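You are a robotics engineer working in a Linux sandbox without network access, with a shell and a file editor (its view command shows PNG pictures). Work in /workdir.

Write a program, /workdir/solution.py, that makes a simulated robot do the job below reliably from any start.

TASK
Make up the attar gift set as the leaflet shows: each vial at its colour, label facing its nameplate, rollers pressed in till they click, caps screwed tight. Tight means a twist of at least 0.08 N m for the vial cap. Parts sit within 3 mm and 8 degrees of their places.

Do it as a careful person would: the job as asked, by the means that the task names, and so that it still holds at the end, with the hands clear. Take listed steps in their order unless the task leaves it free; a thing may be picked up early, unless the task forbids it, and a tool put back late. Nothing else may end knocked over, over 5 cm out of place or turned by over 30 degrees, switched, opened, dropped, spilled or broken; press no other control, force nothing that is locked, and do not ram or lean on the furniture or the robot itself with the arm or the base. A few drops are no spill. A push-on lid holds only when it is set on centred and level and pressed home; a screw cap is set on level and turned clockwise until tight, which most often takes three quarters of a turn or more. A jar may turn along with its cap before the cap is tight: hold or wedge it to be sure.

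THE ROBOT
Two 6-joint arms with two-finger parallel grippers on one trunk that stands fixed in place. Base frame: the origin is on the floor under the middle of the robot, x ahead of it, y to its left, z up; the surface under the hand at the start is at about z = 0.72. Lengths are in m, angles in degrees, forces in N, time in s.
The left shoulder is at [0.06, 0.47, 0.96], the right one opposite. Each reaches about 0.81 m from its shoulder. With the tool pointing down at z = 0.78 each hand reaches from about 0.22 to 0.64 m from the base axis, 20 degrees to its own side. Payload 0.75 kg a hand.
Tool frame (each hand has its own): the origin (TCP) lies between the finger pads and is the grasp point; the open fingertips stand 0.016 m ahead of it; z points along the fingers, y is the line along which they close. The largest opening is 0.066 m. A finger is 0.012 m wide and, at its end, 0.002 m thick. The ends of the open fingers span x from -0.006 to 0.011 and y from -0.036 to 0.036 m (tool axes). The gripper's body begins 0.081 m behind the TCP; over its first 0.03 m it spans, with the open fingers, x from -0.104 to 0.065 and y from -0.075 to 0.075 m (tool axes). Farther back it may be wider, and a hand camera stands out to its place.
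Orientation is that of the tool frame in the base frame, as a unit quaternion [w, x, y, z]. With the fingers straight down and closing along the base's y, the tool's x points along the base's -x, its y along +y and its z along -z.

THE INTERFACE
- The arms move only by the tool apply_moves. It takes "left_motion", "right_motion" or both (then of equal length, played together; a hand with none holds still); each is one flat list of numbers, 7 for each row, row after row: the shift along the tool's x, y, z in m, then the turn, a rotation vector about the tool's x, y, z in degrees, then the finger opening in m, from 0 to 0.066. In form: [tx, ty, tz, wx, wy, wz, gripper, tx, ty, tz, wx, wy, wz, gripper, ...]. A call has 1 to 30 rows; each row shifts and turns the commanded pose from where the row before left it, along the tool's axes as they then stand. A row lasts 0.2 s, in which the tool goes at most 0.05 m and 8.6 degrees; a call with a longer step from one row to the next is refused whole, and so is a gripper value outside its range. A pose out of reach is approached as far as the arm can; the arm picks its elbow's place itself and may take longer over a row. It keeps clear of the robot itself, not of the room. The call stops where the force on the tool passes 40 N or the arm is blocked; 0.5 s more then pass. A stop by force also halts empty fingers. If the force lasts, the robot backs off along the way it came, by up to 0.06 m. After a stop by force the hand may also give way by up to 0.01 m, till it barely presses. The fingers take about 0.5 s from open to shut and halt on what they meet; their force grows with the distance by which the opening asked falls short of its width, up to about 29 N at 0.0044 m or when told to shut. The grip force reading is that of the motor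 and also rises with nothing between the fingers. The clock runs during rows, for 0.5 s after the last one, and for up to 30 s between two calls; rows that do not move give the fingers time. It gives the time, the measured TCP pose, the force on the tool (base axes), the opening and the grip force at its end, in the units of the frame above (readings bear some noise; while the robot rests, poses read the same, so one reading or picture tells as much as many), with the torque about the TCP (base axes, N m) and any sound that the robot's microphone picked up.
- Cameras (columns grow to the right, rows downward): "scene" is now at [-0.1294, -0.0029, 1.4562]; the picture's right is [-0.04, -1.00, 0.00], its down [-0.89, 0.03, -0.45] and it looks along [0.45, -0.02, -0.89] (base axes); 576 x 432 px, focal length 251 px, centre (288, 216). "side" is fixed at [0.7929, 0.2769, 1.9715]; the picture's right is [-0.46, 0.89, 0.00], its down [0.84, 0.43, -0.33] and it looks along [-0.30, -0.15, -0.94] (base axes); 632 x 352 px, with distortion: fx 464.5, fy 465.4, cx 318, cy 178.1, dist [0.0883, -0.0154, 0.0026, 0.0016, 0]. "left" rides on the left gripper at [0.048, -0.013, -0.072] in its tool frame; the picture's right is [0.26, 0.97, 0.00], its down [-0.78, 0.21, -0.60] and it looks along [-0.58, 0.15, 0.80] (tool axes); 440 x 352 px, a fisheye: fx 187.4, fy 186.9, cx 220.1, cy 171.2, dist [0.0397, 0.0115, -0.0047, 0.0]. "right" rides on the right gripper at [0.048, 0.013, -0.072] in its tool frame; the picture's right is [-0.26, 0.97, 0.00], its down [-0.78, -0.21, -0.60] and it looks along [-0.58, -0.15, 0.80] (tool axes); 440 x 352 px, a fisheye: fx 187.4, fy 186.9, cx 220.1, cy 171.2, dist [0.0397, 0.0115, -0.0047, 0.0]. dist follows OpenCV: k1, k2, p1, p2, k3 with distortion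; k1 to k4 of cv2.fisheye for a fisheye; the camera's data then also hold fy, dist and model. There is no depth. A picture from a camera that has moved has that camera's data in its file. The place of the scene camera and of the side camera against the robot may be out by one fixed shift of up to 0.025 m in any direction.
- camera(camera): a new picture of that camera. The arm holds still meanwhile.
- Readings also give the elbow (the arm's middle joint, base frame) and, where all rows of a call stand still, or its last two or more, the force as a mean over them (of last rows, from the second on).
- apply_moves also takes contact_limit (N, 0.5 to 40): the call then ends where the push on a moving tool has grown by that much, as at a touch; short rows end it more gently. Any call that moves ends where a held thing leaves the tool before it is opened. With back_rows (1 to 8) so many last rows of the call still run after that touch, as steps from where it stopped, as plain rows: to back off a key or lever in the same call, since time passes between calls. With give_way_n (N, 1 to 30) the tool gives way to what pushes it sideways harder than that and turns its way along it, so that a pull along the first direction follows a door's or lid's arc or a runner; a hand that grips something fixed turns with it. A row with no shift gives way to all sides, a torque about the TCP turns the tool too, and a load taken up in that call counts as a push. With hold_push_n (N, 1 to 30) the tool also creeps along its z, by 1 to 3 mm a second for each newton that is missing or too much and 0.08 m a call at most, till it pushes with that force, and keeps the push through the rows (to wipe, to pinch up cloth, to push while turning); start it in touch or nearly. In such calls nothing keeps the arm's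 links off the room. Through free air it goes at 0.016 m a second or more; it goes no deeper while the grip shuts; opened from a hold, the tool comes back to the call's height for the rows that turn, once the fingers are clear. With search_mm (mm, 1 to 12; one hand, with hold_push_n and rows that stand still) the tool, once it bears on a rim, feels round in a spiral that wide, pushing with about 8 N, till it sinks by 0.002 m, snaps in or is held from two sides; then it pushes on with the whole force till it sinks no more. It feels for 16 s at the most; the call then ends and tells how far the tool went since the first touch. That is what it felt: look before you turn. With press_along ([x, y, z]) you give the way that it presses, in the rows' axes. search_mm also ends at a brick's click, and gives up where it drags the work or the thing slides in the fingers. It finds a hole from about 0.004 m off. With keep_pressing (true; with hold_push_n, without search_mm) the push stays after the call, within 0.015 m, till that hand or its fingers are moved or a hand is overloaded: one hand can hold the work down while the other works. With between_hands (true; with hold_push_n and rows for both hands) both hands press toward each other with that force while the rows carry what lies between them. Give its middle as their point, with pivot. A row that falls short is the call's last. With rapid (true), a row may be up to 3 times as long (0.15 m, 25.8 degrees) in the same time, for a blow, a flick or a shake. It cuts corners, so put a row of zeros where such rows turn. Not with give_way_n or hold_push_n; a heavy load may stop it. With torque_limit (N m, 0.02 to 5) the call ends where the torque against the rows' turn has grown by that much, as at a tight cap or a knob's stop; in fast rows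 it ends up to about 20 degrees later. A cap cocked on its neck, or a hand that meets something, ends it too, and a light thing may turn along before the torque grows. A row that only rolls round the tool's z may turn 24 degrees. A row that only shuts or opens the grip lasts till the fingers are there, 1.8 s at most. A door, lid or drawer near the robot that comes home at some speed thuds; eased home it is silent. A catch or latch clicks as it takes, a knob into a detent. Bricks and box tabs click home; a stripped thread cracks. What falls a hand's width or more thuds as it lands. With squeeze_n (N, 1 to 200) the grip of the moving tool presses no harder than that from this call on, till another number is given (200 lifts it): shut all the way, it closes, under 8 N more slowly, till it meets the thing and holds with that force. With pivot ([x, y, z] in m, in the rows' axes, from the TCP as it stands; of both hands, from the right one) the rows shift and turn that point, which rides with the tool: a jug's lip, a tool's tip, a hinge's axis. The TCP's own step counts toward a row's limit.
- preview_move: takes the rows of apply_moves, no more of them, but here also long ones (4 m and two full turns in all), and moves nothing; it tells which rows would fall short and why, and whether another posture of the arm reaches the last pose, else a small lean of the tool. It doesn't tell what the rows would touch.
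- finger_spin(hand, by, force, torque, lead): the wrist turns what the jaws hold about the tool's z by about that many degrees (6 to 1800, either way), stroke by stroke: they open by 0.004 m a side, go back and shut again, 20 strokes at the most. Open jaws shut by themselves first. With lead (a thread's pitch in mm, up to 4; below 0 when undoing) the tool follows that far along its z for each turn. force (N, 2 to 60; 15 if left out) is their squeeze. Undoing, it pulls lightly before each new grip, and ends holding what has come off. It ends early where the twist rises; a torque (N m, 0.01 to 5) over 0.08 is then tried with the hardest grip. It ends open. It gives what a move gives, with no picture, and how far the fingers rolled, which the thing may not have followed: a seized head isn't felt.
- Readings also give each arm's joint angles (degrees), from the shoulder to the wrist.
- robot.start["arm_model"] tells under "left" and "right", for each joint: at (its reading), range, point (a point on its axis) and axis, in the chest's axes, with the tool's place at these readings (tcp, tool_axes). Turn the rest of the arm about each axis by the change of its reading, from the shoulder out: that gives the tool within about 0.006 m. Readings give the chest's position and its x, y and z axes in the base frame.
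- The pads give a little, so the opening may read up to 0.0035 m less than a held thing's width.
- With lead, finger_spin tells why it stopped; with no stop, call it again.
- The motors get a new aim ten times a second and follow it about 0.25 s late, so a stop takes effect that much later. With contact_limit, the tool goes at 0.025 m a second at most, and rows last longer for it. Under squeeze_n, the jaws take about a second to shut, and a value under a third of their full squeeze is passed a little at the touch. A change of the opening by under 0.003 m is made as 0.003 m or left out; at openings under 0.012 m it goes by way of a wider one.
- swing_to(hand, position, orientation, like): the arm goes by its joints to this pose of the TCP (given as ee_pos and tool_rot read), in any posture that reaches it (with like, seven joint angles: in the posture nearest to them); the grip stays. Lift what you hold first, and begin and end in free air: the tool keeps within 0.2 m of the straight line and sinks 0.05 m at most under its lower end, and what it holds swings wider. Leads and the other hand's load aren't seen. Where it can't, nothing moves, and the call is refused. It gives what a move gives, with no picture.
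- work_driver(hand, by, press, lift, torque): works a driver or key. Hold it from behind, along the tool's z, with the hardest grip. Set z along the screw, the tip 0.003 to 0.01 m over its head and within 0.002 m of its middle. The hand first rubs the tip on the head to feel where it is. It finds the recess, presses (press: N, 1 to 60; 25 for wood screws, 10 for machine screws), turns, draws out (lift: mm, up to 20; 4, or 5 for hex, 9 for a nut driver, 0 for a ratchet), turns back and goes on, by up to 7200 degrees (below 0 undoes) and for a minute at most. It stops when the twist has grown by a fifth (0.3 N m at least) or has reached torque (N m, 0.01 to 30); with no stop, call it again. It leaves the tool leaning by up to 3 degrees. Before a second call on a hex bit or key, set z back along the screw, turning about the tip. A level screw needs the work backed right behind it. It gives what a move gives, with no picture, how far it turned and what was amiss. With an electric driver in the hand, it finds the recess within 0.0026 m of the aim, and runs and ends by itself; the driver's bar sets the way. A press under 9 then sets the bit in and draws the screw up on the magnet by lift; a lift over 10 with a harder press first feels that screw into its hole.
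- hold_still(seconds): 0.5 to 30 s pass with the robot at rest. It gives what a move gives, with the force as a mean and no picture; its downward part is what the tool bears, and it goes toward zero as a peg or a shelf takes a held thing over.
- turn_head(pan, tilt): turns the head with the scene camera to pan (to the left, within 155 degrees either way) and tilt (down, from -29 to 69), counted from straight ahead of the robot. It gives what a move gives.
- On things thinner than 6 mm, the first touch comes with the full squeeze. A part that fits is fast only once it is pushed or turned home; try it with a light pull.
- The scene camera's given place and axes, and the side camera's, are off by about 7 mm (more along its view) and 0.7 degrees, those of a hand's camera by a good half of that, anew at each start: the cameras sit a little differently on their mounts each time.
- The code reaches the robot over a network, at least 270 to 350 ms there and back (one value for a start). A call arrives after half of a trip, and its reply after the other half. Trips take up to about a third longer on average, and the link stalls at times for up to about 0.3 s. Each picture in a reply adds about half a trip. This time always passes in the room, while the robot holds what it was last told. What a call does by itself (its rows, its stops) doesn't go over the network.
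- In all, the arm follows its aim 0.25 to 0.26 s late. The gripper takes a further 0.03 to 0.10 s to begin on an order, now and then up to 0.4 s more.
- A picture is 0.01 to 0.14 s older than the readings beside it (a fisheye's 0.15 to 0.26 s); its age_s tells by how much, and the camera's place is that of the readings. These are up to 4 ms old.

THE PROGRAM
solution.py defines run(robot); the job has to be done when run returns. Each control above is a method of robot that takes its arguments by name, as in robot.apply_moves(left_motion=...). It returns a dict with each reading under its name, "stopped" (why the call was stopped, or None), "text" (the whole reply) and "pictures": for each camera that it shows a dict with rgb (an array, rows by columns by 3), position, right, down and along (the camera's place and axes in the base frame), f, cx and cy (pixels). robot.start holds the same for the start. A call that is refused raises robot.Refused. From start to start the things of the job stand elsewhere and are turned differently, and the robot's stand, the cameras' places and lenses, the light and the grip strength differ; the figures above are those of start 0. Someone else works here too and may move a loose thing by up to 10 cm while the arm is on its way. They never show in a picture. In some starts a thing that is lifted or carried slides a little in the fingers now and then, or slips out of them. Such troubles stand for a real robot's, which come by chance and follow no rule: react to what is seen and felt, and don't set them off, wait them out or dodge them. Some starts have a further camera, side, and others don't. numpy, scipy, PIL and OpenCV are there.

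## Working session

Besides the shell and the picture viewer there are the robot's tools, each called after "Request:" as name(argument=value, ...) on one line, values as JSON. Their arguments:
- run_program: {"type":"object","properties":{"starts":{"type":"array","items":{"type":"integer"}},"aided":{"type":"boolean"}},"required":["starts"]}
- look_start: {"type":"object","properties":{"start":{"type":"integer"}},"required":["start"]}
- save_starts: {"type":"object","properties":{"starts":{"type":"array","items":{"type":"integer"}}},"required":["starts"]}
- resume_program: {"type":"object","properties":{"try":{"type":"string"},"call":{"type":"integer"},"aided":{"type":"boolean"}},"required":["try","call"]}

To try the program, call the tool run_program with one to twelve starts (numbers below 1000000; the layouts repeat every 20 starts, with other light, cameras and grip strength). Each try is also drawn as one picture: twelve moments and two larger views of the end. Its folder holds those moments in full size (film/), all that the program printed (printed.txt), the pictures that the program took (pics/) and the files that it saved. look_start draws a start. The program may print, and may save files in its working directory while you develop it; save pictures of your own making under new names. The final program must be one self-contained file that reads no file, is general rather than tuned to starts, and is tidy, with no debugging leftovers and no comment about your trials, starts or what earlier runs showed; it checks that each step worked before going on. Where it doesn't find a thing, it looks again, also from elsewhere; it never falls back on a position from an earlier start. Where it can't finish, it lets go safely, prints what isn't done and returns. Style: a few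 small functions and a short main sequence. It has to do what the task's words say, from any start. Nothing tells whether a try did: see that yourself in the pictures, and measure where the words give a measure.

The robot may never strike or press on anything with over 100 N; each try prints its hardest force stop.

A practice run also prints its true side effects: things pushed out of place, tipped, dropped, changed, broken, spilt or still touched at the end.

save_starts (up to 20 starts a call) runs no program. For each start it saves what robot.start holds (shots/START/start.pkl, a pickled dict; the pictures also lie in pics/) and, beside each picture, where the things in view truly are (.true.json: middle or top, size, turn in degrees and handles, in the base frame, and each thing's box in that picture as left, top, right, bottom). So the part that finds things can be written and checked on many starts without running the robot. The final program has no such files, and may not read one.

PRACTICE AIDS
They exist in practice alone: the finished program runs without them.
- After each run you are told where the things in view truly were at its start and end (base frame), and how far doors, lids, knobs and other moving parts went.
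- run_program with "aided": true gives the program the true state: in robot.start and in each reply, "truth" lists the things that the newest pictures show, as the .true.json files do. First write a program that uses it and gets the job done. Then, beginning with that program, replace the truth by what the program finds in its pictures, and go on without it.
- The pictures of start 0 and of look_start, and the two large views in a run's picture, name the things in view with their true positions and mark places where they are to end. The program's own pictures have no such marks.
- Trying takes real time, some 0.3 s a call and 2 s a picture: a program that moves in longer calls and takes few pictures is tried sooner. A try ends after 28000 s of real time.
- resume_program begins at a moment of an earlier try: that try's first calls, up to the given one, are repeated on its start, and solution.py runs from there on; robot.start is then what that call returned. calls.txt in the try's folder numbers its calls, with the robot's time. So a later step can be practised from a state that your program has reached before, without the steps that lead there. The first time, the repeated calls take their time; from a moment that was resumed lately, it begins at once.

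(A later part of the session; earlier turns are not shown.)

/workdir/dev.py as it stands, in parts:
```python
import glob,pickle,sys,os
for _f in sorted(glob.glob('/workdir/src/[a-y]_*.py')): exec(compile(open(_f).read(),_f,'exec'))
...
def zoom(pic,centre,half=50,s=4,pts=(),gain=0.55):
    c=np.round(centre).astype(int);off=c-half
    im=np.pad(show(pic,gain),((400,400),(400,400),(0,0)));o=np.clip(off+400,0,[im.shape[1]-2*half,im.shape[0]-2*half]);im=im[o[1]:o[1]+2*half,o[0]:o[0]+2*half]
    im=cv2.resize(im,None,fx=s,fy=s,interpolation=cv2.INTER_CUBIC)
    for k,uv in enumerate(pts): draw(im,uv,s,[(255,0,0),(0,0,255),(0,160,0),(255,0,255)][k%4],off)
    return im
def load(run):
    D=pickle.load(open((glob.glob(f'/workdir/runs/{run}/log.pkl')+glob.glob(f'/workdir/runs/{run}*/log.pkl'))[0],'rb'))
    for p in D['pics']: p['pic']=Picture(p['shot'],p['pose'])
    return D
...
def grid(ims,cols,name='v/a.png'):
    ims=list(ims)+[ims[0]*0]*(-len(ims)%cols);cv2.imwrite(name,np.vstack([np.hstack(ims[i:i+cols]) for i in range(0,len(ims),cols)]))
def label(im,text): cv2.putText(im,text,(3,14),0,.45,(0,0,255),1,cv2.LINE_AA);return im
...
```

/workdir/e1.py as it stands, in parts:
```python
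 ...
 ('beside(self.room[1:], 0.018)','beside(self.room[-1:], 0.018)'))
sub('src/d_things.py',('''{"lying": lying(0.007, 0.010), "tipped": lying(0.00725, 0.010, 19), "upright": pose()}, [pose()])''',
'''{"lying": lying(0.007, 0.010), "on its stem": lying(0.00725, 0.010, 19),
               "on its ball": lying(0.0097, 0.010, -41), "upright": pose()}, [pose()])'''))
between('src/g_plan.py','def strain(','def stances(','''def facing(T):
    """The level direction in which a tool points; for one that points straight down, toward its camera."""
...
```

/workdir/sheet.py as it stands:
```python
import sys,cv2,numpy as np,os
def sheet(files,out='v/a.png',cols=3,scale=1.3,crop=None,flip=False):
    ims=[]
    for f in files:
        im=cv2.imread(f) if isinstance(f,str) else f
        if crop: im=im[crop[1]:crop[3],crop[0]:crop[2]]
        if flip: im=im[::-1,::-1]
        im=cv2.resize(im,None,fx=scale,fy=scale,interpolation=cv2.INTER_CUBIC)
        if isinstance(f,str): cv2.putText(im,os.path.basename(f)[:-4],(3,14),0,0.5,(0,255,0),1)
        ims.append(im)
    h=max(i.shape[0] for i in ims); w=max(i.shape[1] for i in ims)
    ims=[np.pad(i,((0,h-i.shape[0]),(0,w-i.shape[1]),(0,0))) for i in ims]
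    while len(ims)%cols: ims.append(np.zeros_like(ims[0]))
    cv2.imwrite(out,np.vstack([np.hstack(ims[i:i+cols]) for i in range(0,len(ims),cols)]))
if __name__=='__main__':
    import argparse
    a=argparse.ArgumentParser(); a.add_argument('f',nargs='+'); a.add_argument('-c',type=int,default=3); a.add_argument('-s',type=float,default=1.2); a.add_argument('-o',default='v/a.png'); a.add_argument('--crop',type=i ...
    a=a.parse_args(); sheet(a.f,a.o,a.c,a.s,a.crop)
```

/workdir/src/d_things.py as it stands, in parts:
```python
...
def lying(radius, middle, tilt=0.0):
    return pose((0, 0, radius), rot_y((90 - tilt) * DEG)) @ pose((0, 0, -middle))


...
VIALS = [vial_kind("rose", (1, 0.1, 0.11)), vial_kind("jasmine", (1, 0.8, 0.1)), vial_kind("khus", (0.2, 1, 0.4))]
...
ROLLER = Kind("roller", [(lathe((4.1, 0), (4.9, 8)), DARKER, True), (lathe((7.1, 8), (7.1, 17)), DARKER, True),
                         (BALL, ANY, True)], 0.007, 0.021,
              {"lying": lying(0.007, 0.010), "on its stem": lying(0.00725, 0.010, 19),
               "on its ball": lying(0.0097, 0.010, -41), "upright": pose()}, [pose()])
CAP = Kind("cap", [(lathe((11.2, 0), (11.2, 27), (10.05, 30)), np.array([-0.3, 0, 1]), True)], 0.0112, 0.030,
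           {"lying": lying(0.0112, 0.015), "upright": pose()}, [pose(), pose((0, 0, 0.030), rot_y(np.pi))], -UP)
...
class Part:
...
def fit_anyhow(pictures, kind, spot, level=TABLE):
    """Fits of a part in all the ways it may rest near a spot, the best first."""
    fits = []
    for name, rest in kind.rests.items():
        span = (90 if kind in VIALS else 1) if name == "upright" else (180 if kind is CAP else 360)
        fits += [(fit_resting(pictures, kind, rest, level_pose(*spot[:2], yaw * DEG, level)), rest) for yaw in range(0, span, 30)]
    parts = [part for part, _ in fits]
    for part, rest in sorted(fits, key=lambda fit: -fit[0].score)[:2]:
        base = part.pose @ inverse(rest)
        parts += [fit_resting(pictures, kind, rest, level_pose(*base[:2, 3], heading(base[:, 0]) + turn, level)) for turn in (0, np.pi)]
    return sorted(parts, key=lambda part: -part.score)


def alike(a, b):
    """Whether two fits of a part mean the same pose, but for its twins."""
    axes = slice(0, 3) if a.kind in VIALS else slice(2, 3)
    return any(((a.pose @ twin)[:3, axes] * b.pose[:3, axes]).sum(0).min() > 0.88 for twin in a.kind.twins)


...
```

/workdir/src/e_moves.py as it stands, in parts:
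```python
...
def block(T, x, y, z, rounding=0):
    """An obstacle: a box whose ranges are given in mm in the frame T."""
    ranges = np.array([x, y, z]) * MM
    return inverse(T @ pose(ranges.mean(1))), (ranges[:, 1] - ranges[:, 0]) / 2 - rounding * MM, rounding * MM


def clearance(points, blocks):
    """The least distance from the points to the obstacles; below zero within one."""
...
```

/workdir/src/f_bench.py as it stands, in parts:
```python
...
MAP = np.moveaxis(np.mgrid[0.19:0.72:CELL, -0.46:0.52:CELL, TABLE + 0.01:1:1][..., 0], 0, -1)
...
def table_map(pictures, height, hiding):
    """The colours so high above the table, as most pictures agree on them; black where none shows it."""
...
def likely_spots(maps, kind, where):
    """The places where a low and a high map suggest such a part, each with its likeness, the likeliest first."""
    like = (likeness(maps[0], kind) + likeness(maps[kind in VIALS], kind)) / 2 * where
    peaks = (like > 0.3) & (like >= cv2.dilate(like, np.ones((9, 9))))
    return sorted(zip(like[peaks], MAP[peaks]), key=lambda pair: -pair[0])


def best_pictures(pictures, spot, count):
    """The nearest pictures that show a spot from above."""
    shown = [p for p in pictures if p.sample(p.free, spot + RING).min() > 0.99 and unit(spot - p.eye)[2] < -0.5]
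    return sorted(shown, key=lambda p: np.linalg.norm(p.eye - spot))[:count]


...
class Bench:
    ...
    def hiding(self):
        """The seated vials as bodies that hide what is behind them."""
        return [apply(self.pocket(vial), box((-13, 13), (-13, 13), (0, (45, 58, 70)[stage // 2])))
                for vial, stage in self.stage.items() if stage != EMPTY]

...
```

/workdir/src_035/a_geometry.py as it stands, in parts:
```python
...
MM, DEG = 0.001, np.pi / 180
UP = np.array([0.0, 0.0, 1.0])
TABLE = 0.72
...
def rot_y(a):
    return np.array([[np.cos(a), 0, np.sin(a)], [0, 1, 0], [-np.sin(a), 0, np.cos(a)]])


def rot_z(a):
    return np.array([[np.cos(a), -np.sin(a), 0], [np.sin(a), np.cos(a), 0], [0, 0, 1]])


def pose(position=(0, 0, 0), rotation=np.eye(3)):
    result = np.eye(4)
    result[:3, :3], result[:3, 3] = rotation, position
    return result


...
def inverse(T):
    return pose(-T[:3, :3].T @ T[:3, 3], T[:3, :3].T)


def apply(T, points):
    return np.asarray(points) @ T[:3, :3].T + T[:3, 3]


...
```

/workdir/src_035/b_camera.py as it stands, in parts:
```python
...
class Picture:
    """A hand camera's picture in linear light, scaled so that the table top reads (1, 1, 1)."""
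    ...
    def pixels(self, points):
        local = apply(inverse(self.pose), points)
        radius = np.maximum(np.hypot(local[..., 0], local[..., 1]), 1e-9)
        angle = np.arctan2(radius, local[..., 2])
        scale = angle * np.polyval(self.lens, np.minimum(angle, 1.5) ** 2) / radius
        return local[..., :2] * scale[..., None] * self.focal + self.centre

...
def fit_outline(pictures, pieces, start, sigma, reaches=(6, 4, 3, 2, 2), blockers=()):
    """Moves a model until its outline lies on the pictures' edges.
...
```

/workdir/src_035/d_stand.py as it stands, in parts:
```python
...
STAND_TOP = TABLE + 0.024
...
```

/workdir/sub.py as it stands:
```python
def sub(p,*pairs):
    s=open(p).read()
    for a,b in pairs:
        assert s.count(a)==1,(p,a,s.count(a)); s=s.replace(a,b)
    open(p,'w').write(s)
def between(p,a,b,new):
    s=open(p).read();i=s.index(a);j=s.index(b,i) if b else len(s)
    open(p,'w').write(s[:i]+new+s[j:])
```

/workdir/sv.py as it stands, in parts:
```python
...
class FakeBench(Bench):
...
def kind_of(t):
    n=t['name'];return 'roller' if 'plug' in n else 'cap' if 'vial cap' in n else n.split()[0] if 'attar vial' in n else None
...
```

Request:
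run_program(starts=[21,23,26,27,33,36], aided=true)

```text
start 21: the program ran to its end; ended at 883 s after 411 calls; force stops 0; side effects: attar rose cap on the floor; picture: runs/037_start21/film.png
truly, at the start (base frame, m): attar gift stand middle [0.475, 0.044, 0.732], turned -45.0 degrees; rose attar vial middle [0.51, -0.096, 0.75], turned -142.0 degrees; jasmine attar vial middle [0.462, -0.224, 0.75], turned -19.0 degrees; khus attar vial middle [0.478, -0.174, 0.75], turned 129.0 degrees; roller plug middle [0.6, 0.071, 0.727], turned -115.0 degrees; vial cap middle [0.272, 0.041, 0.731], turned 58.0 degrees; roller plug middle [0.572, 0.205, 0.727], turned -78.0 degrees; vial cap middle [0.306, 0.203, 0.731], turned 168.0 degrees; roller plug middle [0.372, 0.171, 0.727], turned 130.0 degrees; vial cap middle [0.368, 0.337, 0.731], turned 107.0 degrees; leaflet middle [0.742, -0.054, 0.853], turned -94.0 degrees
truly, at the end (base frame, m): attar gift stand middle [0.367, -0.035, 0.732], turned -90.0 degrees; rose attar vial middle [0.367, 0.021, 0.758], turned -90.0 degrees; jasmine attar vial middle [0.368, -0.035, 0.758], turned -90.0 degrees; khus attar vial middle [0.367, -0.091, 0.758], turned -90.0 degrees; roller plug middle [0.34, -0.025, 0.751], turned -92.0 degrees; vial cap middle [0.421, 0.108, 0.012], turned -92.0 degrees; roller plug middle [0.271, -0.08, 0.727], turned -95.0 degrees; vial cap middle [0.385, 0.044, 0.759], turned 59.0 degrees; roller plug middle [0.329, 0.107, 0.731], turned -29.0 degrees; vial cap middle [0.418, 0.231, 0.732], turned -137.0 degrees; new dial middle [0.49, -0.49, 0.727], turned -90.0 degrees
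t [5.2  2.68 0.  ] tilt 0 yaw -90.0
END

start 23: the program ran to its end; ended at 502 s after 245 calls; force stops 0; side effects: none; picture: runs/037_start23/film.png
truly, at the start (base frame, m): attar gift stand middle [0.47, 0.029, 0.732], turned 16.0 degrees; rose attar vial middle [0.435, -0.089, 0.75], turned -83.0 degrees; jasmine attar vial middle [0.495, -0.102, 0.75], turned 66.0 degrees; khus attar vial middle [0.416, -0.166, 0.75], turned -28.0 degrees; roller plug middle [0.455, 0.365, 0.727], turned -12.0 degrees; vial cap middle [0.326, 0.075, 0.731], turned -139.0 degrees; roller plug middle [0.467, 0.265, 0.727], turned 133.0 degrees; vial cap middle [0.4, 0.196, 0.731], turned 109.0 degrees; roller plug middle [0.348, 0.274, 0.727], turned 137.0 degrees; vial cap middle [0.327, 0.204, 0.731], turned 90.0 degrees
truly, at the end (base frame, m): attar gift stand middle [0.341, -0.021, 0.732], turned 45.0 degrees; rose attar vial middle [0.302, -0.06, 0.758], turned 45.0 degrees; jasmine attar vial middle [0.341, -0.02, 0.758], turned 46.0 degrees; khus attar vial middle [0.381, 0.019, 0.758], turned 45.0 degrees; roller plug middle [0.455, 0.365, 0.727], turned -12.0 degrees; vial cap middle [0.339, -0.065, 0.755], turned -87.0 degrees; roller plug middle [0.467, 0.265, 0.727], turned 133.0 degrees; vial cap middle [0.4, 0.196, 0.731], turned 109.0 degrees; roller plug middle [0.343, 0.023, 0.751], turned -89.0 degrees; vial cap middle [0.327, 0.204, 0.731], turned 90.0 degrees; new dial middle [0.49, -0.49, 0.727], turned -90.0 degrees; knurled dome nut middle [0.42, -0.74, 0.784], turned -90.0 degrees; minute hand middle [0.439, -0.74, 0.774], turned -90.0 degrees; hour hand middle [0.432, -0.74, 0.765], turned -90.0 degrees; knurled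 ring nut middle [0.42, -0.74, 0.757], turned -90.0 degrees; stained dial middle [0.42, -0.74, 0.757], turned -90.0 degrees
equence by non-int of type 'numpy.bool'

start 26: the program ran to its end; ended at 737 s after 349 calls; force stops 0; side effects: none; picture: runs/037_start26/film.png
truly, at the start (base frame, m): attar gift stand middle [0.504, -0.091, 0.732], turned -27.0 degrees; rose attar vial middle [0.519, -0.312, 0.75], turned -47.0 degrees; jasmine attar vial middle [0.589, -0.197, 0.75], turned 29.0 degrees; khus attar vial middle [0.305, -0.122, 0.75], turned -130.0 degrees; roller plug middle [0.336, 0.087, 0.727], turned -84.0 degrees; vial cap middle [0.341, 0.142, 0.731], turned -57.0 degrees; roller plug middle [0.385, 0.208, 0.727], turned -104.0 degrees; vial cap middle [0.415, 0.153, 0.731], turned 71.0 degrees; roller plug middle [0.544, 0.008, 0.727], turned 31.0 degrees; vial cap middle [0.422, 0.278, 0.731], turned 176.0 degrees; new dial middle [0.49, -0.49, 0.727], turned -90.0 degrees; leaflet middle [0.749, -0.07, 0.853], turned -99.0 degrees
truly, at the end (base frame, m): attar gift stand middle [0.342, -0.038, 0.732], turned -27.0 degrees; rose attar vial middle [0.293, -0.012, 0.758], turned -27.0 degrees; jasmine attar vial middle [0.342, -0.037, 0.758], turned -26.0 degrees; khus attar vial middle [0.392, -0.064, 0.758], turned -27.0 degrees; roller plug middle [0.367, -0.031, 0.751], turned -177.0 degrees; vial cap middle [0.386, 0.034, 0.732], turned -172.0 degrees; roller plug middle [0.284, 0.02, 0.751], turned 150.0 degrees; vial cap middle [0.415, 0.153, 0.731], turned 71.0 degrees; roller plug middle [0.331, -0.069, 0.751], turned -178.0 degrees; vial cap middle [0.322, 0.006, 0.755], turned 117.0 degrees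; leaflet middle [0.749, -0.07, 0.853], turned -99.0 degrees
rray([-43.12,  28.56,  11.  ]), 91)
END

start 27: the program ran to its end; ended at 950 s after 470 calls; force stops 0; side effects: none; picture: runs/037_start27/film.png
truly, at the start (base frame, m): attar gift stand middle [0.403, -0.008, 0.732], turned -180.0 degrees; rose attar vial middle [0.477, -0.293, 0.75], turned 173.0 degrees; jasmine attar vial middle [0.384, -0.173, 0.75], turned -121.0 degrees; khus attar vial middle [0.26, -0.127, 0.75], turned -56.0 degrees; vial cap middle [0.321, 0.139, 0.731], turned 136.0 degrees; roller plug middle [0.602, 0.213, 0.727], turned -107.0 degrees; vial cap middle [0.357, 0.078, 0.731], turned -29.0 degrees; roller plug middle [0.282, -0.001, 0.727], turned -122.0 degrees; vial cap middle [0.342, 0.284, 0.731], turned -42.0 degrees; leaflet middle [0.75, 0.073, 0.853], turned -96.0 degrees
truly, at the end (base frame, m): attar gift stand middle [0.381, -0.099, 0.732], turned -175.0 degrees; rose attar vial middle [0.437, -0.093, 0.758], turned -174.0 degrees; jasmine attar vial middle [0.381, -0.098, 0.758], turned -175.0 degrees; khus attar vial middle [0.325, -0.104, 0.758], turned -173.0 degrees; roller plug middle [0.367, -0.118, 0.755], turned 152.0 degrees; vial cap middle [0.391, -0.073, 0.789], turned 108.0 degrees; roller plug middle [0.318, -0.044, 0.727], turned 87.0 degrees; vial cap middle [0.391, -0.073, 0.759], turned 105.0 degrees; roller plug middle [0.382, -0.131, 0.751], turned -33.0 degrees; vial cap middle [0.352, 0.014, 0.732], turned 3.0 degrees; leaflet middle [0.75, 0.073, 0.853], turned -96.0 degrees; new dial middle [0.49, -0.49, 0.727], turned -90.0 degrees
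array([-18.9 , -12.54,  15.  ]), 0)
END

start 33: the program ran to its end; ended at 874 s after 423 calls; force stops 0; side effects: none; picture: runs/037_start33/film.png
truly, at the start (base frame, m): attar gift stand middle [0.413, -0.001, 0.732], turned -167.0 degrees; rose attar vial middle [0.359, -0.269, 0.75], turned 7.0 degrees; jasmine attar vial middle [0.545, -0.209, 0.75], turned 0.0 degrees; khus attar vial middle [0.35, -0.098, 0.75], turned -162.0 degrees; roller plug middle [0.433, 0.116, 0.727], turned 94.0 degrees; vial cap middle [0.383, 0.106, 0.731], turned -161.0 degrees; roller plug middle [0.321, 0.169, 0.727], turned 69.0 degrees; vial cap middle [0.275, 0.068, 0.731], turned -84.0 degrees; roller plug middle [0.392, 0.365, 0.727], turned 28.0 degrees; vial cap middle [0.325, 0.275, 0.731], turned 131.0 degrees
truly, at the end (base frame, m): attar gift stand middle [0.372, -0.042, 0.732], turned 151.0 degrees; rose attar vial middle [0.42, -0.069, 0.758], turned 149.0 degrees; jasmine attar vial middle [0.372, -0.042, 0.758], turned 150.0 degrees; khus attar vial middle [0.323, -0.013, 0.758], turned 151.0 degrees; roller plug middle [0.37, -0.014, 0.751], turned -37.0 degrees; vial cap middle [0.34, 0.008, 0.759], turned 63.0 degrees; roller plug middle [0.505, -0.013, 0.727], turned 167.0 degrees; vial cap middle [0.397, -0.023, 0.756], turned 66.0 degrees; roller plug middle [0.357, -0.003, 0.751], turned 143.0 degrees; vial cap middle [0.309, 0.018, 0.759], turned 76.0 degrees; leaflet middle [0.724, -0.072, 0.853], turned -89.0 degrees
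array([ 82.84, -21.78,  15.  ]), 0)
END

start 36: the program ran to its end; ended at 1121 s after 516 calls; force stops 0; side effects: none; picture: runs/037_start36/film.png
truly, at the start (base frame, m): attar gift stand middle [0.447, 0.012, 0.732], turned -91.0 degrees; rose attar vial middle [0.481, -0.28, 0.75], turned -7.0 degrees; jasmine attar vial middle [0.558, -0.109, 0.75], turned -43.0 degrees; khus attar vial middle [0.431, -0.141, 0.75], turned 34.0 degrees; roller plug middle [0.37, -0.059, 0.727], turned 133.0 degrees; vial cap middle [0.338, 0.062, 0.731], turned 37.0 degrees; roller plug middle [0.606, 0.377, 0.727], turned 158.0 degrees; vial cap middle [0.421, 0.152, 0.731], turned 148.0 degrees; roller plug middle [0.524, 0.056, 0.727], turned 137.0 degrees; vial cap middle [0.436, 0.306, 0.731], turned 31.0 degrees; leaflet middle [0.717, 0.007, 0.853], turned -89.0 degrees
truly, at the end (base frame, m): attar gift stand middle [0.279, -0.133, 0.732], turned -95.0 degrees; rose attar vial middle [0.285, -0.077, 0.758], turned -95.0 degrees; jasmine attar vial middle [0.28, -0.133, 0.758], turned -95.0 degrees; khus attar vial middle [0.274, -0.189, 0.758], turned -95.0 degrees; roller plug middle [0.282, 0.015, 0.731], turned -83.0 degrees; vial cap middle [0.335, 0.004, 0.735], turned 106.0 degrees; roller plug middle [0.231, -0.229, 0.727], turned 87.0 degrees; vial cap middle [0.32, -0.029, 0.735], turned -39.0 degrees; roller plug middle [0.3, -0.18, 0.751], turned 88.0 degrees; vial cap middle [0.259, -0.114, 0.759], turned 60.0 degrees; leaflet middle [0.717, 0.007, 0.853], turned -89.0 degrees
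array([ 27.87, -21.4 ,  15.  ]), 0)
END
```

```bash
cd /workdir && export OMP_NUM_THREADS=1; tail -4 runs/037_start23/out.txt | cut -c1-170; grep -a "^DROP\|TROUBLE" runs/037_*/out.txt | sed 's/runs.037_start//; s/.out.txt//; s/array//; s/  */ /g' | cut -c1-80 | paste - -; cat t32.py | head -30
```

```text
  File "solution.py", line 1219, in sweeps
    levels = [(0.005, 0)] + [(0.016, 0.007)] * (part.kind is not ROLLER or abs(way @ part.pose[:3, 2]) < 0.75)
                            ~~~~~~~~~~~~~~~~~^~~~~~~~~~~~~~~~~~~~~~~~~~~~~~~~~~~~~~~~~~~~~~~~~~~~~~~~~~~~~~~~~
TypeError: can't multiply sequence by non-int of type 'numpy.bool'
21:DROP n211 roller (([ -7.39, -22.08, 7. ]), 90)	21:DROP n244 cap (([-79.28, 26.6 , 15. ]), 0)
21:DROP n301 roller (([-83.42, -22.32, 7. ]), 90)	21:DROP n335 cap (([-73.28, 26.46, 15. ]), 0)
21:DROP n371 roller (([-128.43, -22.28, -13. ]), 180)	21:TROUBLE the cap is not where it was seen
23:DROP n208 roller (([36.54, 27.99, 7. ]), 90)	23:DROP n238 cap (([-29.32, -30.51, 11. ]), 89)
26:DROP n184 roller (([ 2.16, -30.79, 7. ]), 90)	26:TROUBLE the cap is not where it was seen
26:DROP n253 roller (([-84.24, 25.54, 7. ]), 90)	26:DROP n286 cap (([35.16, 26.97, 11. ]), 90)
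26:DROP n319 roller (([13.79, 16.06, 7. ]), 90)	26:DROP n349 cap (([-43.12, 28.56, 11. ]), 91)
27:TROUBLE n32 the stand is not where it was seen	27:DROP n241 roller (([ 26.22, -23.32, 7. ]), 90)
27:DROP n273 cap (([-18.07, -23.69, 15. ]), 0)	27:DROP n303 roller (([ 27.99, -25.52, 7. ]), 90)
27:DROP n354 cap (([-18.07, -23.69, 15. ]), 0)	27:DROP n413 roller (([12.82, 21.33, 11. ]), 0)
27:DROP n470 cap (([-18.9 , -12.54, 15. ]), 0)	33:DROP n215 roller (([ 24.53, -28.56, 7. ]), 90)
33:DROP n248 cap (([ 59.02, -28.46, 15. ]), 0)	33:DROP n279 roller (([-34.38, -32.23, 7. ]), 90)
33:DROP n333 cap (([ -9.33, -31.75, 12. ]), 90)	33:DROP n366 roller (([ 14. , -24.21, 7. ]), 90)
33:DROP n423 cap (([ 82.84, -21.78, 15. ]), 0)	36:DROP n279 roller (([75.85, 27.74, 7. ]), 90)
36:DROP n333 cap (([-74.61, 30.2 , 15. ]), 0)	36:DROP n393 roller (([66.68, 30.17, 7. ]), 90)
36:DROP n449 cap (([-66.56, 29.71, 15. ]), 0)	36:DROP n484 roller (([-102.32, -6.63, -13. ]), 180)
36:DROP n516 cap (([ 27.87, -21.4 , 15. ]), 0)	
from dev import *
import os
KIND={k.name:k for k in VIALS+[ROLLER,CAP]}
def gather(runs,tags,name):
    if os.path.exists(name): return pickle.load(open(name,'rb'))
    out=[]
    for run in runs:
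        D=pickle.load(open(f'runs/{run}/log.pkl','rb'))
        for p in D['pics']:
            if p['tag'].startswith(tags): out.append(dict(p,run=run))
    pickle.dump(out,open(name,'wb'));return out
R22=['022_start%d'%s for s in (1,3,4,5,6,7,12)]
if __name__=='__main__':
  P=gather(R22,('seat_vial',),'v/heldv.pkl')
  for p in P: p['pic']=Picture(p['shot'],p['pose'])
  first={}
  for i,p in enumerate(P):
    if i==0 or P[i-1]['run']!=p['run'] or P[i-1]['kind']!=p['kind'] or p['n']-P[i-1]['n']>40: h0=p['held']
    p['h0']=h0
  ring=[(c+[0,0,.06],s,False) for c,s,_ in NECK]
  def trial(tag,make,sigma,slides,reaches=(5,3,2,2),show=False):
    E=[];ims=[]
    for p in P:
        kind=KIND[p['kind']];M=make(kind);tool=p['tool']
        pieces=[(apply(p['h0'],c)-PADS,s,o) for c,s,o in M]
        fits=[fit_outline([p['pic']],pieces,shifted(tool@pose(PADS),-s*MM*UP),sigma,reaches) for s in slides]
        f=max(fits,key=lambda f:f.score);T=f.pose@pose(-PADS)@p['h0'];mid=apply(T,(0,0,.03));t=true_of(p,p['kind'],mid)
        e=(t['centre']-mid)*1e3;rel=np.zeros(2)*np.nan
        ts=true_of(p,'stand',mid)
        if np.linalg.norm(mid[:2]-p['stand'][:2,3])<.07:
```

```bash
cd /workdir && export OMP_NUM_THREADS=1 && cat > os_.py <<'E'
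from sv import *
def stand_sets():
    name='v/stand_sets.pkl'
    if not os.path.exists(name):
        out=[]
        for d in sorted(glob.glob('runs/03[67]_*')):
            P=[p for p in pickle.load(open(d+'/log.pkl','rb'))['pics'] if p['tag'].startswith('look_at<over_stand')]
            for i in range(0,len(P)-4,5):
                S=P[i:i+5];TT={}
                for p in S:
                    for t in p['truth'] or []: TT[t['name'],tuple(np.round(t['centre'],2))]=t
                out.append(dict(name=d[5:8]+d[14:]+'_%d'%(i//5),pics=S,truth=list(TT.values()),stage=S[0]['stage'],stand=S[0]['stand']))
        pickle.dump(out,open(name,'wb'))
    return pickle.load(open(name,'rb'))
def pics_of(S): return [Picture(p['shot'],p['pose']) for p in S['pics']]
if __name__=='__main__':
    L=stand_sets();print(len(L),[S['name'] for S in L])
    ims=[]
    for S in L:
        if S['name'] in sys.argv[1:]:
            for pic in pics_of(S): ims.append(label(zoom(pic,pic.pixels(S['stand'][:3,3]),110,1.5),S['name']))
    grid(ims,5)
E
sed -i 's/^import glob,pickle,sys/import glob,pickle,sys,os/' dev.py; python os_.py 03621_2 03627_2 03726_4 03733_5
```

```text
54 ['03620_0', '03620_1', '03620_2', '03621_0', '03621_1', '03621_2', '03623_0', '03623_1', '03623_2', '03624_0', '03624_1', '03624_2', '03626_0', '03626_1', '03626_2', '03627_0', '03627_1', '03627_2', '03633_0', '03633_1', '03633_2', '03636_0', '03636_1', '03636_2', '03721_0', '03721_1', '03721_2', '03721_3', '03721_4', '03723_0', '03723_1', '03726_0', '03726_1', '03726_2', '03726_3', '03726_4', '03727_0', '03727_1', '03727_2', '03727_3', '03727_4', '03727_5', '03733_0', '03733_1', '03733_2', '03733_3', '03733_4', '03733_5', '03736_0', '03736_1', '03736_2', '03736_3', '03736_4', '03736_5']
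```

View /workdir/v/a.png

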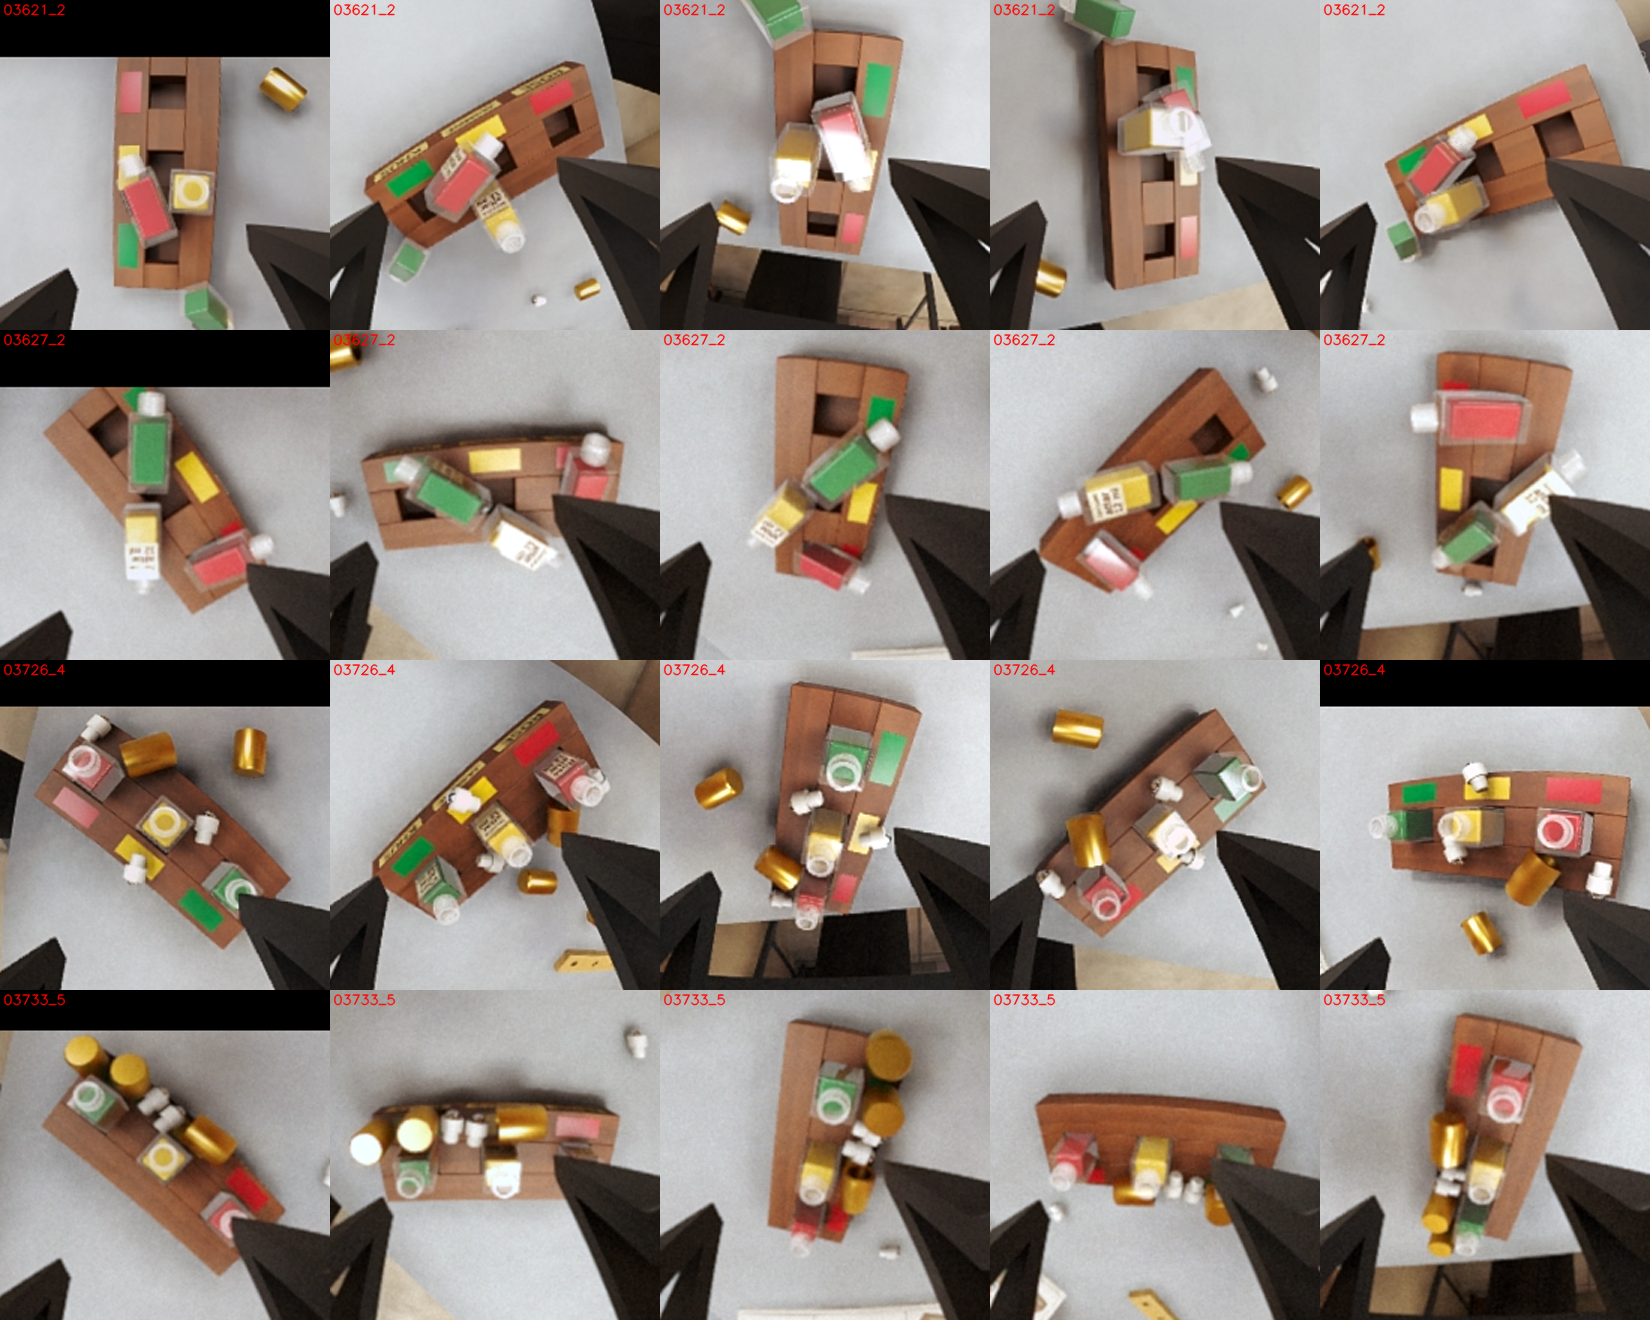

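```bash
cd /workdir && export OMP_NUM_THREADS=1 && cat > e2.py <<'E'
from sub import *
sub('src/g_plan.py',('''[(0.016, 0.007)] * (part.kind is not ROLLER or abs(way @ part.pose[:3, 2]) < 0.75)''','''[(0.016, 0.007)] * bool(part.kind is not ROLLER or abs(way @ part.pose[:3, 2]) < 0.75)'''))
sub('src/d_things.py',('''"on its ball": lying(0.0097, 0.010, -41), "upright": pose()}, [pose()])''','''"on its ball": lying(0.0097, 0.010, -41), "upright": pose(), "upside down": lying(0.011, 0.010, -90)}, [pose()])'''),
('''    for name, rest in kind.rests.items():
        span = (90 if kind in VIALS else 1) if name == "upright" else (180 if kind is CAP else 360)
''','''    for rest in kind.rests.values():
        span = (90 if kind in VIALS else 1) if abs(rest[2, 2]) > 0.99 else (180 if kind is CAP else 360)
'''),
('''def alike(a, b):''','''def fit_propped(pictures, kind, spot):
    """Fits of a vial that leans on the stand or sticks in it near a spot, the best first."""
    def fit(start):
        found = fit_outline(pictures, pieces, start, (5, 5, 6, 15, 15, 20), (8, 6, 4, 3, 2, 2))
        return Part(kind, found.pose @ pose(-0.025 * UP), found.score - 0.04, TABLE if found.pose[2, 3] < STAND_TOP else STAND_TOP)

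    pieces = [(corners - 0.025 * UP, step, solid) for corners, step, solid in kind.pieces]
    parts = [fit(pose((*spot[:2], STAND_TOP + height * MM), rot_z(yaw * DEG) @ rot_y(tilt * DEG)))
             for tilt, height, span in ((0, 9, 90), (20, 23, 360), (55, 10, 360), (120, 0, 360)) for yaw in range(0, span, 30)]
    parts += [fit(part.pose @ pose(0.025 * UP)) for part in sorted(parts, key=lambda part: -part.score)[:3]]
    return sorted(parts, key=lambda part: -part.score)


def alike(a, b):'''))
E
python e2.py; cat > t59.py <<'E'
from os_ import *
import time
def mask(pic,hiding):
    for c in hiding: cv2.fillConvexPoly(pic.free,cv2.convexHull(pic.pixels(c).round().astype(np.int32)),0)
for S in stand_sets():
    if not S['name'].startswith(tuple(sys.argv[1:])): continue
    B=FakeBench(S['stand'],S['stage']);P=pics_of(S);t0=time.time()
    for p in P: mask(p,B.hiding())
    ts=[t for t in S['truth'] if 'stand' in t['name']][0];off=np.r_[(ts['centre']-B.stand[:3,3])[:2],0]
    maps=[table_map(P,.024+h,[]) for h in (.01,.033)]
    where=clearance(MAP[...,None,:],[block(B.stand,(-88,88),(-36,36),(-24,0))])
    for kind in (VIALS if S['stage'][0]==0 else [ROLLER,CAP]):
        TT=[t for t in S['truth'] if kind_of(t)==kind.name and t['centre'][2]>.738 and (abs(apply(inverse(B.stand),t['centre']-off)[:2])<[.125,.07]).all()]
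        o=[];used=[]
        for like,spot in likely_spots(maps,kind,where<(.035 if kind in VIALS else .004))[:5]:
            near=best_pictures(P,spot+.024*UP,4) or P
            f=fit_anyhow(near,kind,spot,STAND_TOP)[:1]+(fit_propped(near,kind,spot)[:1] if kind in VIALS else [])
            b=max(f,key=lambda f:f.score);t=min(TT,key=lambda t:np.linalg.norm(t['centre']-off-b.middle),default=None);e=t and np.linalg.norm(t['centre']-off-b.middle)*1e3
            good=t and e<12;used+=[t]*bool(good)
            o.append('%s%.2f+%.2f%s'%('' if good else 'x',like,b.score,' e%.0f t%.0f/%d%s'%(e,np.arccos(b.pose[2,2])/DEG,t['tilt'],'P'*(b is not f[0])) if good else ''))
        miss=[(np.round(apply(inverse(B.stand),t['centre']-off)*1e3),t['tilt']) for t in TT if not any(t is u for u in used)]
        if o or miss: print(S['name'],kind.name[:3],' | '.join(o),*(['MISS',miss] if miss else []))
E
(python t59.py 036 > v/o1.txt &  python t59.py 037 > v/o2.txt; wait); cut -c1-170 v/o1.txt v/o2.txt | sed 's/array//g; s/  */ /g'
```

```text
03620_0 ros x0.48+0.78 | x0.41+0.45
03620_0 jas x0.79+0.36 | x0.51+0.51
03620_0 khu x0.54+0.40
03620_1 ros x0.48+0.42 | x0.47+0.80
03620_1 jas 0.67+0.71 e2 t0/0 | x0.57+0.37 | x0.56+0.43 | x0.31+0.39
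03620_1 khu x0.49+0.46
03620_2 ros x0.43+0.39 | x0.42+0.84
03620_2 jas 0.69+0.64 e1 t0/0 | x0.60+0.37 | x0.40+0.51
03620_2 khu x0.70+0.44
03621_0 ros 0.82+0.56 e3 t90/90 | x0.66+0.47
03621_0 jas x0.44+0.55 | x0.35+0.38
03621_0 khu x0.59+0.35
03621_1 ros 0.77+0.53 e3 t90/90 | x0.52+0.52
03621_1 jas 0.68+0.75 e2 t0/0 | x0.46+0.41 | x0.31+0.41
03621_1 khu x0.65+0.47
03621_2 ros 0.84+0.56 e2 t90/90 | x0.59+0.42
03621_2 jas 0.78+0.67 e2 t0/0 | x0.40+0.41 | x0.30+0.40
03621_2 khu x0.71+0.38 | 0.58+0.79 e1 t122/122P
03623_0 ros 0.85+0.73 e1 t0/0
03623_0 jas x0.60+0.46 | x0.31+0.46
03623_0 khu x0.70+0.52
03623_1 ros 0.71+0.65 e0 t0/0
03623_1 jas 0.87+0.65 e1 t90/90 | x0.73+0.49
03623_1 khu x0.33+0.51
03623_2 ros 0.80+0.69 e1 t0/0
03623_2 jas x0.82+0.47 | x0.55+0.47 MISS [(([51., -9., 12.]), 90)]
03623_2 khu x0.81+0.68 MISS [(([ 62., -12., 54.]), 0)]
03624_0 ros 0.86+0.73 e1 t0/0 | x0.56+0.53
03624_0 jas x0.60+0.40
03624_1 ros 0.86+0.68 e1 t0/0 | x0.55+0.49
03624_1 jas 0.85+0.49 e1 t90/90 | x0.65+0.40
03624_2 ros 0.88+0.68 e2 t0/0 | x0.58+0.54
03624_2 jas 0.85+0.51 e1 t90/90 | x0.59+0.43
03624_2 khu x0.32+0.38
03626_0 ros x0.69+0.44 | x0.35+0.78
03626_0 jas x0.55+0.46 | x0.53+0.43 | x0.32+0.45
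03626_0 khu x0.50+0.50
03626_1 ros x0.69+0.46
03626_1 jas x0.54+0.40 | x0.49+0.40 | x0.43+0.62
03626_1 khu x0.53+0.46
03626_2 ros x0.48+0.50 | x0.37+0.80
03626_2 jas x0.58+0.42
03626_2 khu 0.66+0.78 e1 t0/0 | x0.56+0.42
03627_0 ros 0.77+0.65 e4 t64/63P
03627_0 jas x0.58+0.39 | x0.57+0.42 | x0.33+0.35 | x0.33+0.37
03627_0 khu x0.49+0.41
03627_1 ros 0.78+0.67 e3 t65/66P
03627_1 jas x0.66+0.40 | x0.52+0.41 | x0.49+0.44 | x0.34+0.34 | x0.33+0.39 MISS [(([-14., 33., 12.]), 90)]
03627_1 khu x0.48+0.45
03627_2 ros 0.79+0.64 e4 t66/66P
03627_2 jas x0.54+0.43 | x0.47+0.46 | x0.46+0.44 MISS [(([-18., 31., 12.]), 90)]
03627_2 khu 0.90+0.64 e3 t90/90P
03633_0 ros 0.80+0.68 e2 t92/90P | x0.46+0.40
03633_0 jas x0.67+0.49 | x0.48+0.43 | x0.41+0.44 | x0.35+0.45
03633_0 khu x0.58+0.49
03633_1 ros 0.81+0.70 e4 t91/90P
03633_1 jas 0.71+0.67 e1 t90/90 | x0.50+0.45 | x0.45+0.45 | x0.32+0.41
03633_1 khu x0.53+0.38 | x0.31+0.74
03633_2 ros 0.80+0.74 e3 t91/90P
03633_2 jas 0.74+0.62 e1 t90/90 | x0.51+0.44 | x0.39+0.46 | x0.34+0.47
03633_2 khu x0.53+0.40 | x0.48+0.68
03636_0 ros 0.74+0.78 e1 t64/63P
03636_0 jas x0.43+0.48 | x0.42+0.43 | x0.37+0.41
03636_0 khu x0.52+0.46
03636_1 ros 0.74+0.72 e3 t66/63P
03636_1 jas x0.74+0.53 | x0.35+0.43 | 0.34+0.45 e2 t5/0P
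03636_1 khu x0.39+0.58
03636_2 ros 0.74+0.65 e2 t64/63P
03636_2 jas x0.79+0.52 | x0.44+0.42 MISS [(([ 0., 0., 14.]), 0)]
03636_2 khu x0.79+0.55 | x0.57+0.57 MISS [(([56., 24., 12.]), 90)]
03721_0 rol 0.82+0.65 e1 t90/90
03721_0 cap x0.75+0.30 | x0.69+0.59 | x0.68+0.41 | x0.51+0.39 | x0.50+0.57
03721_1 rol 0.82+0.60 e3 t131/90
03721_1 cap 0.93+0.81 e2 t0/0 | x0.74+0.25 | x0.72+0.55 | x0.57+0.37 | x0.50+0.43
03721_2 rol 0.81+0.64 e3 t90/90 | 0.70+0.86 e2 t90/90
03721_2 cap 0.92+0.80 e2 t0/0 | x0.73+0.36 | x0.71+0.51 | x0.61+0.40 | x0.53+0.40
03721_3 rol x0.82+0.58 | 0.72+0.93 e9 t90/90 MISS [(([ -7., -28., 7.]), 90)]
03721_3 cap 0.92+0.55 e7 t90/0 | x0.69+0.43 | x0.69+0.46 | x0.64+0.38 | x0.61+0.37
03721_4 rol x0.85+0.73 | x0.36+0.89 MISS [(([-11., -27., 7.]), 90)]
03721_4 cap x0.93+0.69 | x0.67+0.38 | x0.59+0.40 | x0.47+0.35 | x0.40+0.38 MISS [(([-79., 20., 15.]), 0)]
03723_0 rol 0.65+0.77 e1 t90/90
03723_0 cap x0.80+0.61 | x0.63+0.36 | x0.45+0.33 | x0.33+0.57
03723_1 rol 0.69+0.72 e1 t90/90
03723_1 cap x0.74+0.63 | x0.60+0.39 | x0.55+0.48 | 0.55+0.73 e1 t90/89 | x0.43+0.41
03726_0 rol 0.91+0.63 e1 t90/90
03726_0 cap x0.67+0.44 | x0.64+0.44 | x0.58+0.32 | x0.55+0.47 | x0.54+0.36
03726_1 rol 0.89+0.59 e0 t90/90 | 0.77+0.81 e1 t90/90
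03726_1 cap x0.68+0.40 | x0.66+0.26 | x0.65+0.48 | x0.57+0.35 | x0.56+0.42
03726_2 rol 0.89+0.59 e1 t90/90 | 0.79+0.85 e1 t90/90
03726_2 cap 0.85+0.83 e0 t90/90 | x0.67+0.49 | x0.58+0.29 | x0.50+0.30 | x0.49+0.28
03726_3 rol 0.88+0.67 e2 t90/92 | 0.80+0.88 e1 t90/90 | 0.71+0.89 e2 t90/90
03726_3 cap x0.62+0.38 | x0.61+0.38 | x0.57+0.30 | x0.55+0.18 | x0.52+0.40
03726_4 rol 0.90+0.73 e2 t90/92 | 0.76+0.85 e0 t90/90 | 0.64+0.88 e1 t90/90
03726_4 cap 0.92+0.76 e1 t90/91 | x0.62+0.44 | x0.59+0.44 | x0.57+0.34 | x0.53+0.39
03727_0 rol 0.73+0.76 e1 t90/90
03727_0 cap x0.71+0.36 | x0.69+0.47 | x0.69+0.50 | x0.51+0.74 | x0.49+0.37
03727_1 rol 0.76+0.80 e1 t90/90
03727_1 cap 0.85+0.58 e1 t0/0 | x0.72+0.35 | x0.69+0.49 | x0.60+0.54 | x0.52+0.55
03727_2 rol 0.90+0.90 e2 t90/90 | 0.78+0.81 e2 t90/90
03727_2 cap 0.85+0.60 e1 t0/0 | x0.76+0.42 | x0.70+0.52 | x0.59+0.37 | x0.50+0.57
03727_3 rol 0.90+0.80 e2 t90/90
03727_3 cap 0.84+0.60 e1 t0/0 | x0.80+0.41 | x0.69+0.53 | x0.56+0.40 | x0.53+0.67
03727_4 rol 0.92+0.87 e2 t90/90 MISS [(([15., 18., 11.]), 0)]
03727_4 cap 0.77+0.60 e0 t0/0 | x0.76+0.61 | x0.55+0.72 | x0.54+0.42
03727_5 rol 0.82+0.75 e11 t90/91 | 0.46+0.91 e10 t0/91 MISS [(([16., 17., 11.]), 0)]
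03727_5 cap 0.89+0.62 e8 t0/0 | x0.67+0.44 | x0.67+0.40 | x0.51+0.71 | x0.49+0.72 MISS [(([-13., -25., 45.]), 0)]
03733_0 rol 0.70+0.80 e0 t90/90
03733_0 cap x0.80+0.67 | x0.78+0.23 | x0.67+0.51 | x0.54+0.17 | x0.41+0.33
03733_1 rol 0.63+0.80 e0 t90/90
03733_1 cap 0.94+0.75 e1 t0/0 | x0.81+0.55 | x0.71+0.55 | x0.69+0.19 | x0.44+0.34
03733_2 rol 0.80+0.78 e1 t90/90 | 0.66+0.74 e0 t90/90
03733_2 cap 0.95+0.75 e2 t0/0 | x0.84+0.59 | x0.73+0.17 | x0.66+0.68 | x0.44+0.32
03733_3 rol 0.56+0.74 e1 t90/90 | 0.50+0.71 e0 t90/90
03733_3 cap 0.92+0.78 e1 t90/90 | 0.91+0.66 e1 t0/0 | x0.78+0.21 | x0.68+0.53 | x0.49+0.23
03733_4 rol 0.65+0.87 e3 t90/90 | 0.48+0.67 e3 t90/90
03733_4 cap 0.93+0.78 e2 t0/0 | 0.86+0.76 e3 t90/90 | x0.80+0.20 | x0.57+0.51 | x0.42+0.35
03733_5 rol 0.51+0.73 e3 t90/90 | 0.41+0.79 e3 t90/90
03733_5 cap 0.88+0.72 e3 t0/0 | 0.88+0.73 e4 t90/90 | x0.77+0.29 | 0.70+0.62 e2 t0/0 | x0.65+0.51
03736_0 rol 0.92+0.97 e2 t90/90
03736_0 cap x0.81+0.61 | x0.73+0.39 | x0.64+0.44 | x0.33+0.41
03736_1 rol 0.90+0.85 e3 t90/90
03736_1 cap 0.90+0.62 e2 t0/0 | x0.84+0.63 | x0.61+0.40 | x0.55+0.38 | x0.53+0.60
03736_2 rol 0.87+0.65 e3 t90/90
03736_2 cap 0.92+0.66 e2 t0/0 | x0.78+0.60 | x0.64+0.46 | x0.51+0.46
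03736_3 rol 0.90+0.71 e8 t90/90
03736_3 cap 0.83+0.54 e8 t0/0 | x0.80+0.55 | x0.52+0.41 | x0.47+0.42 | x0.43+0.37
03736_4 rol x0.88+0.79 MISS [(([46., 24., 7.]), 90)]
03736_4 cap x0.59+0.46 | x0.50+0.45 | x0.42+0.57
03736_5 rol x0.87+0.83 MISS [(([46., 24., 7.]), 90)]
03736_5 cap x0.75+0.61 | x0.55+0.48 | x0.52+0.51 | x0.37+0.41 MISS [(([-18., -21., 15.]), 0)]
```

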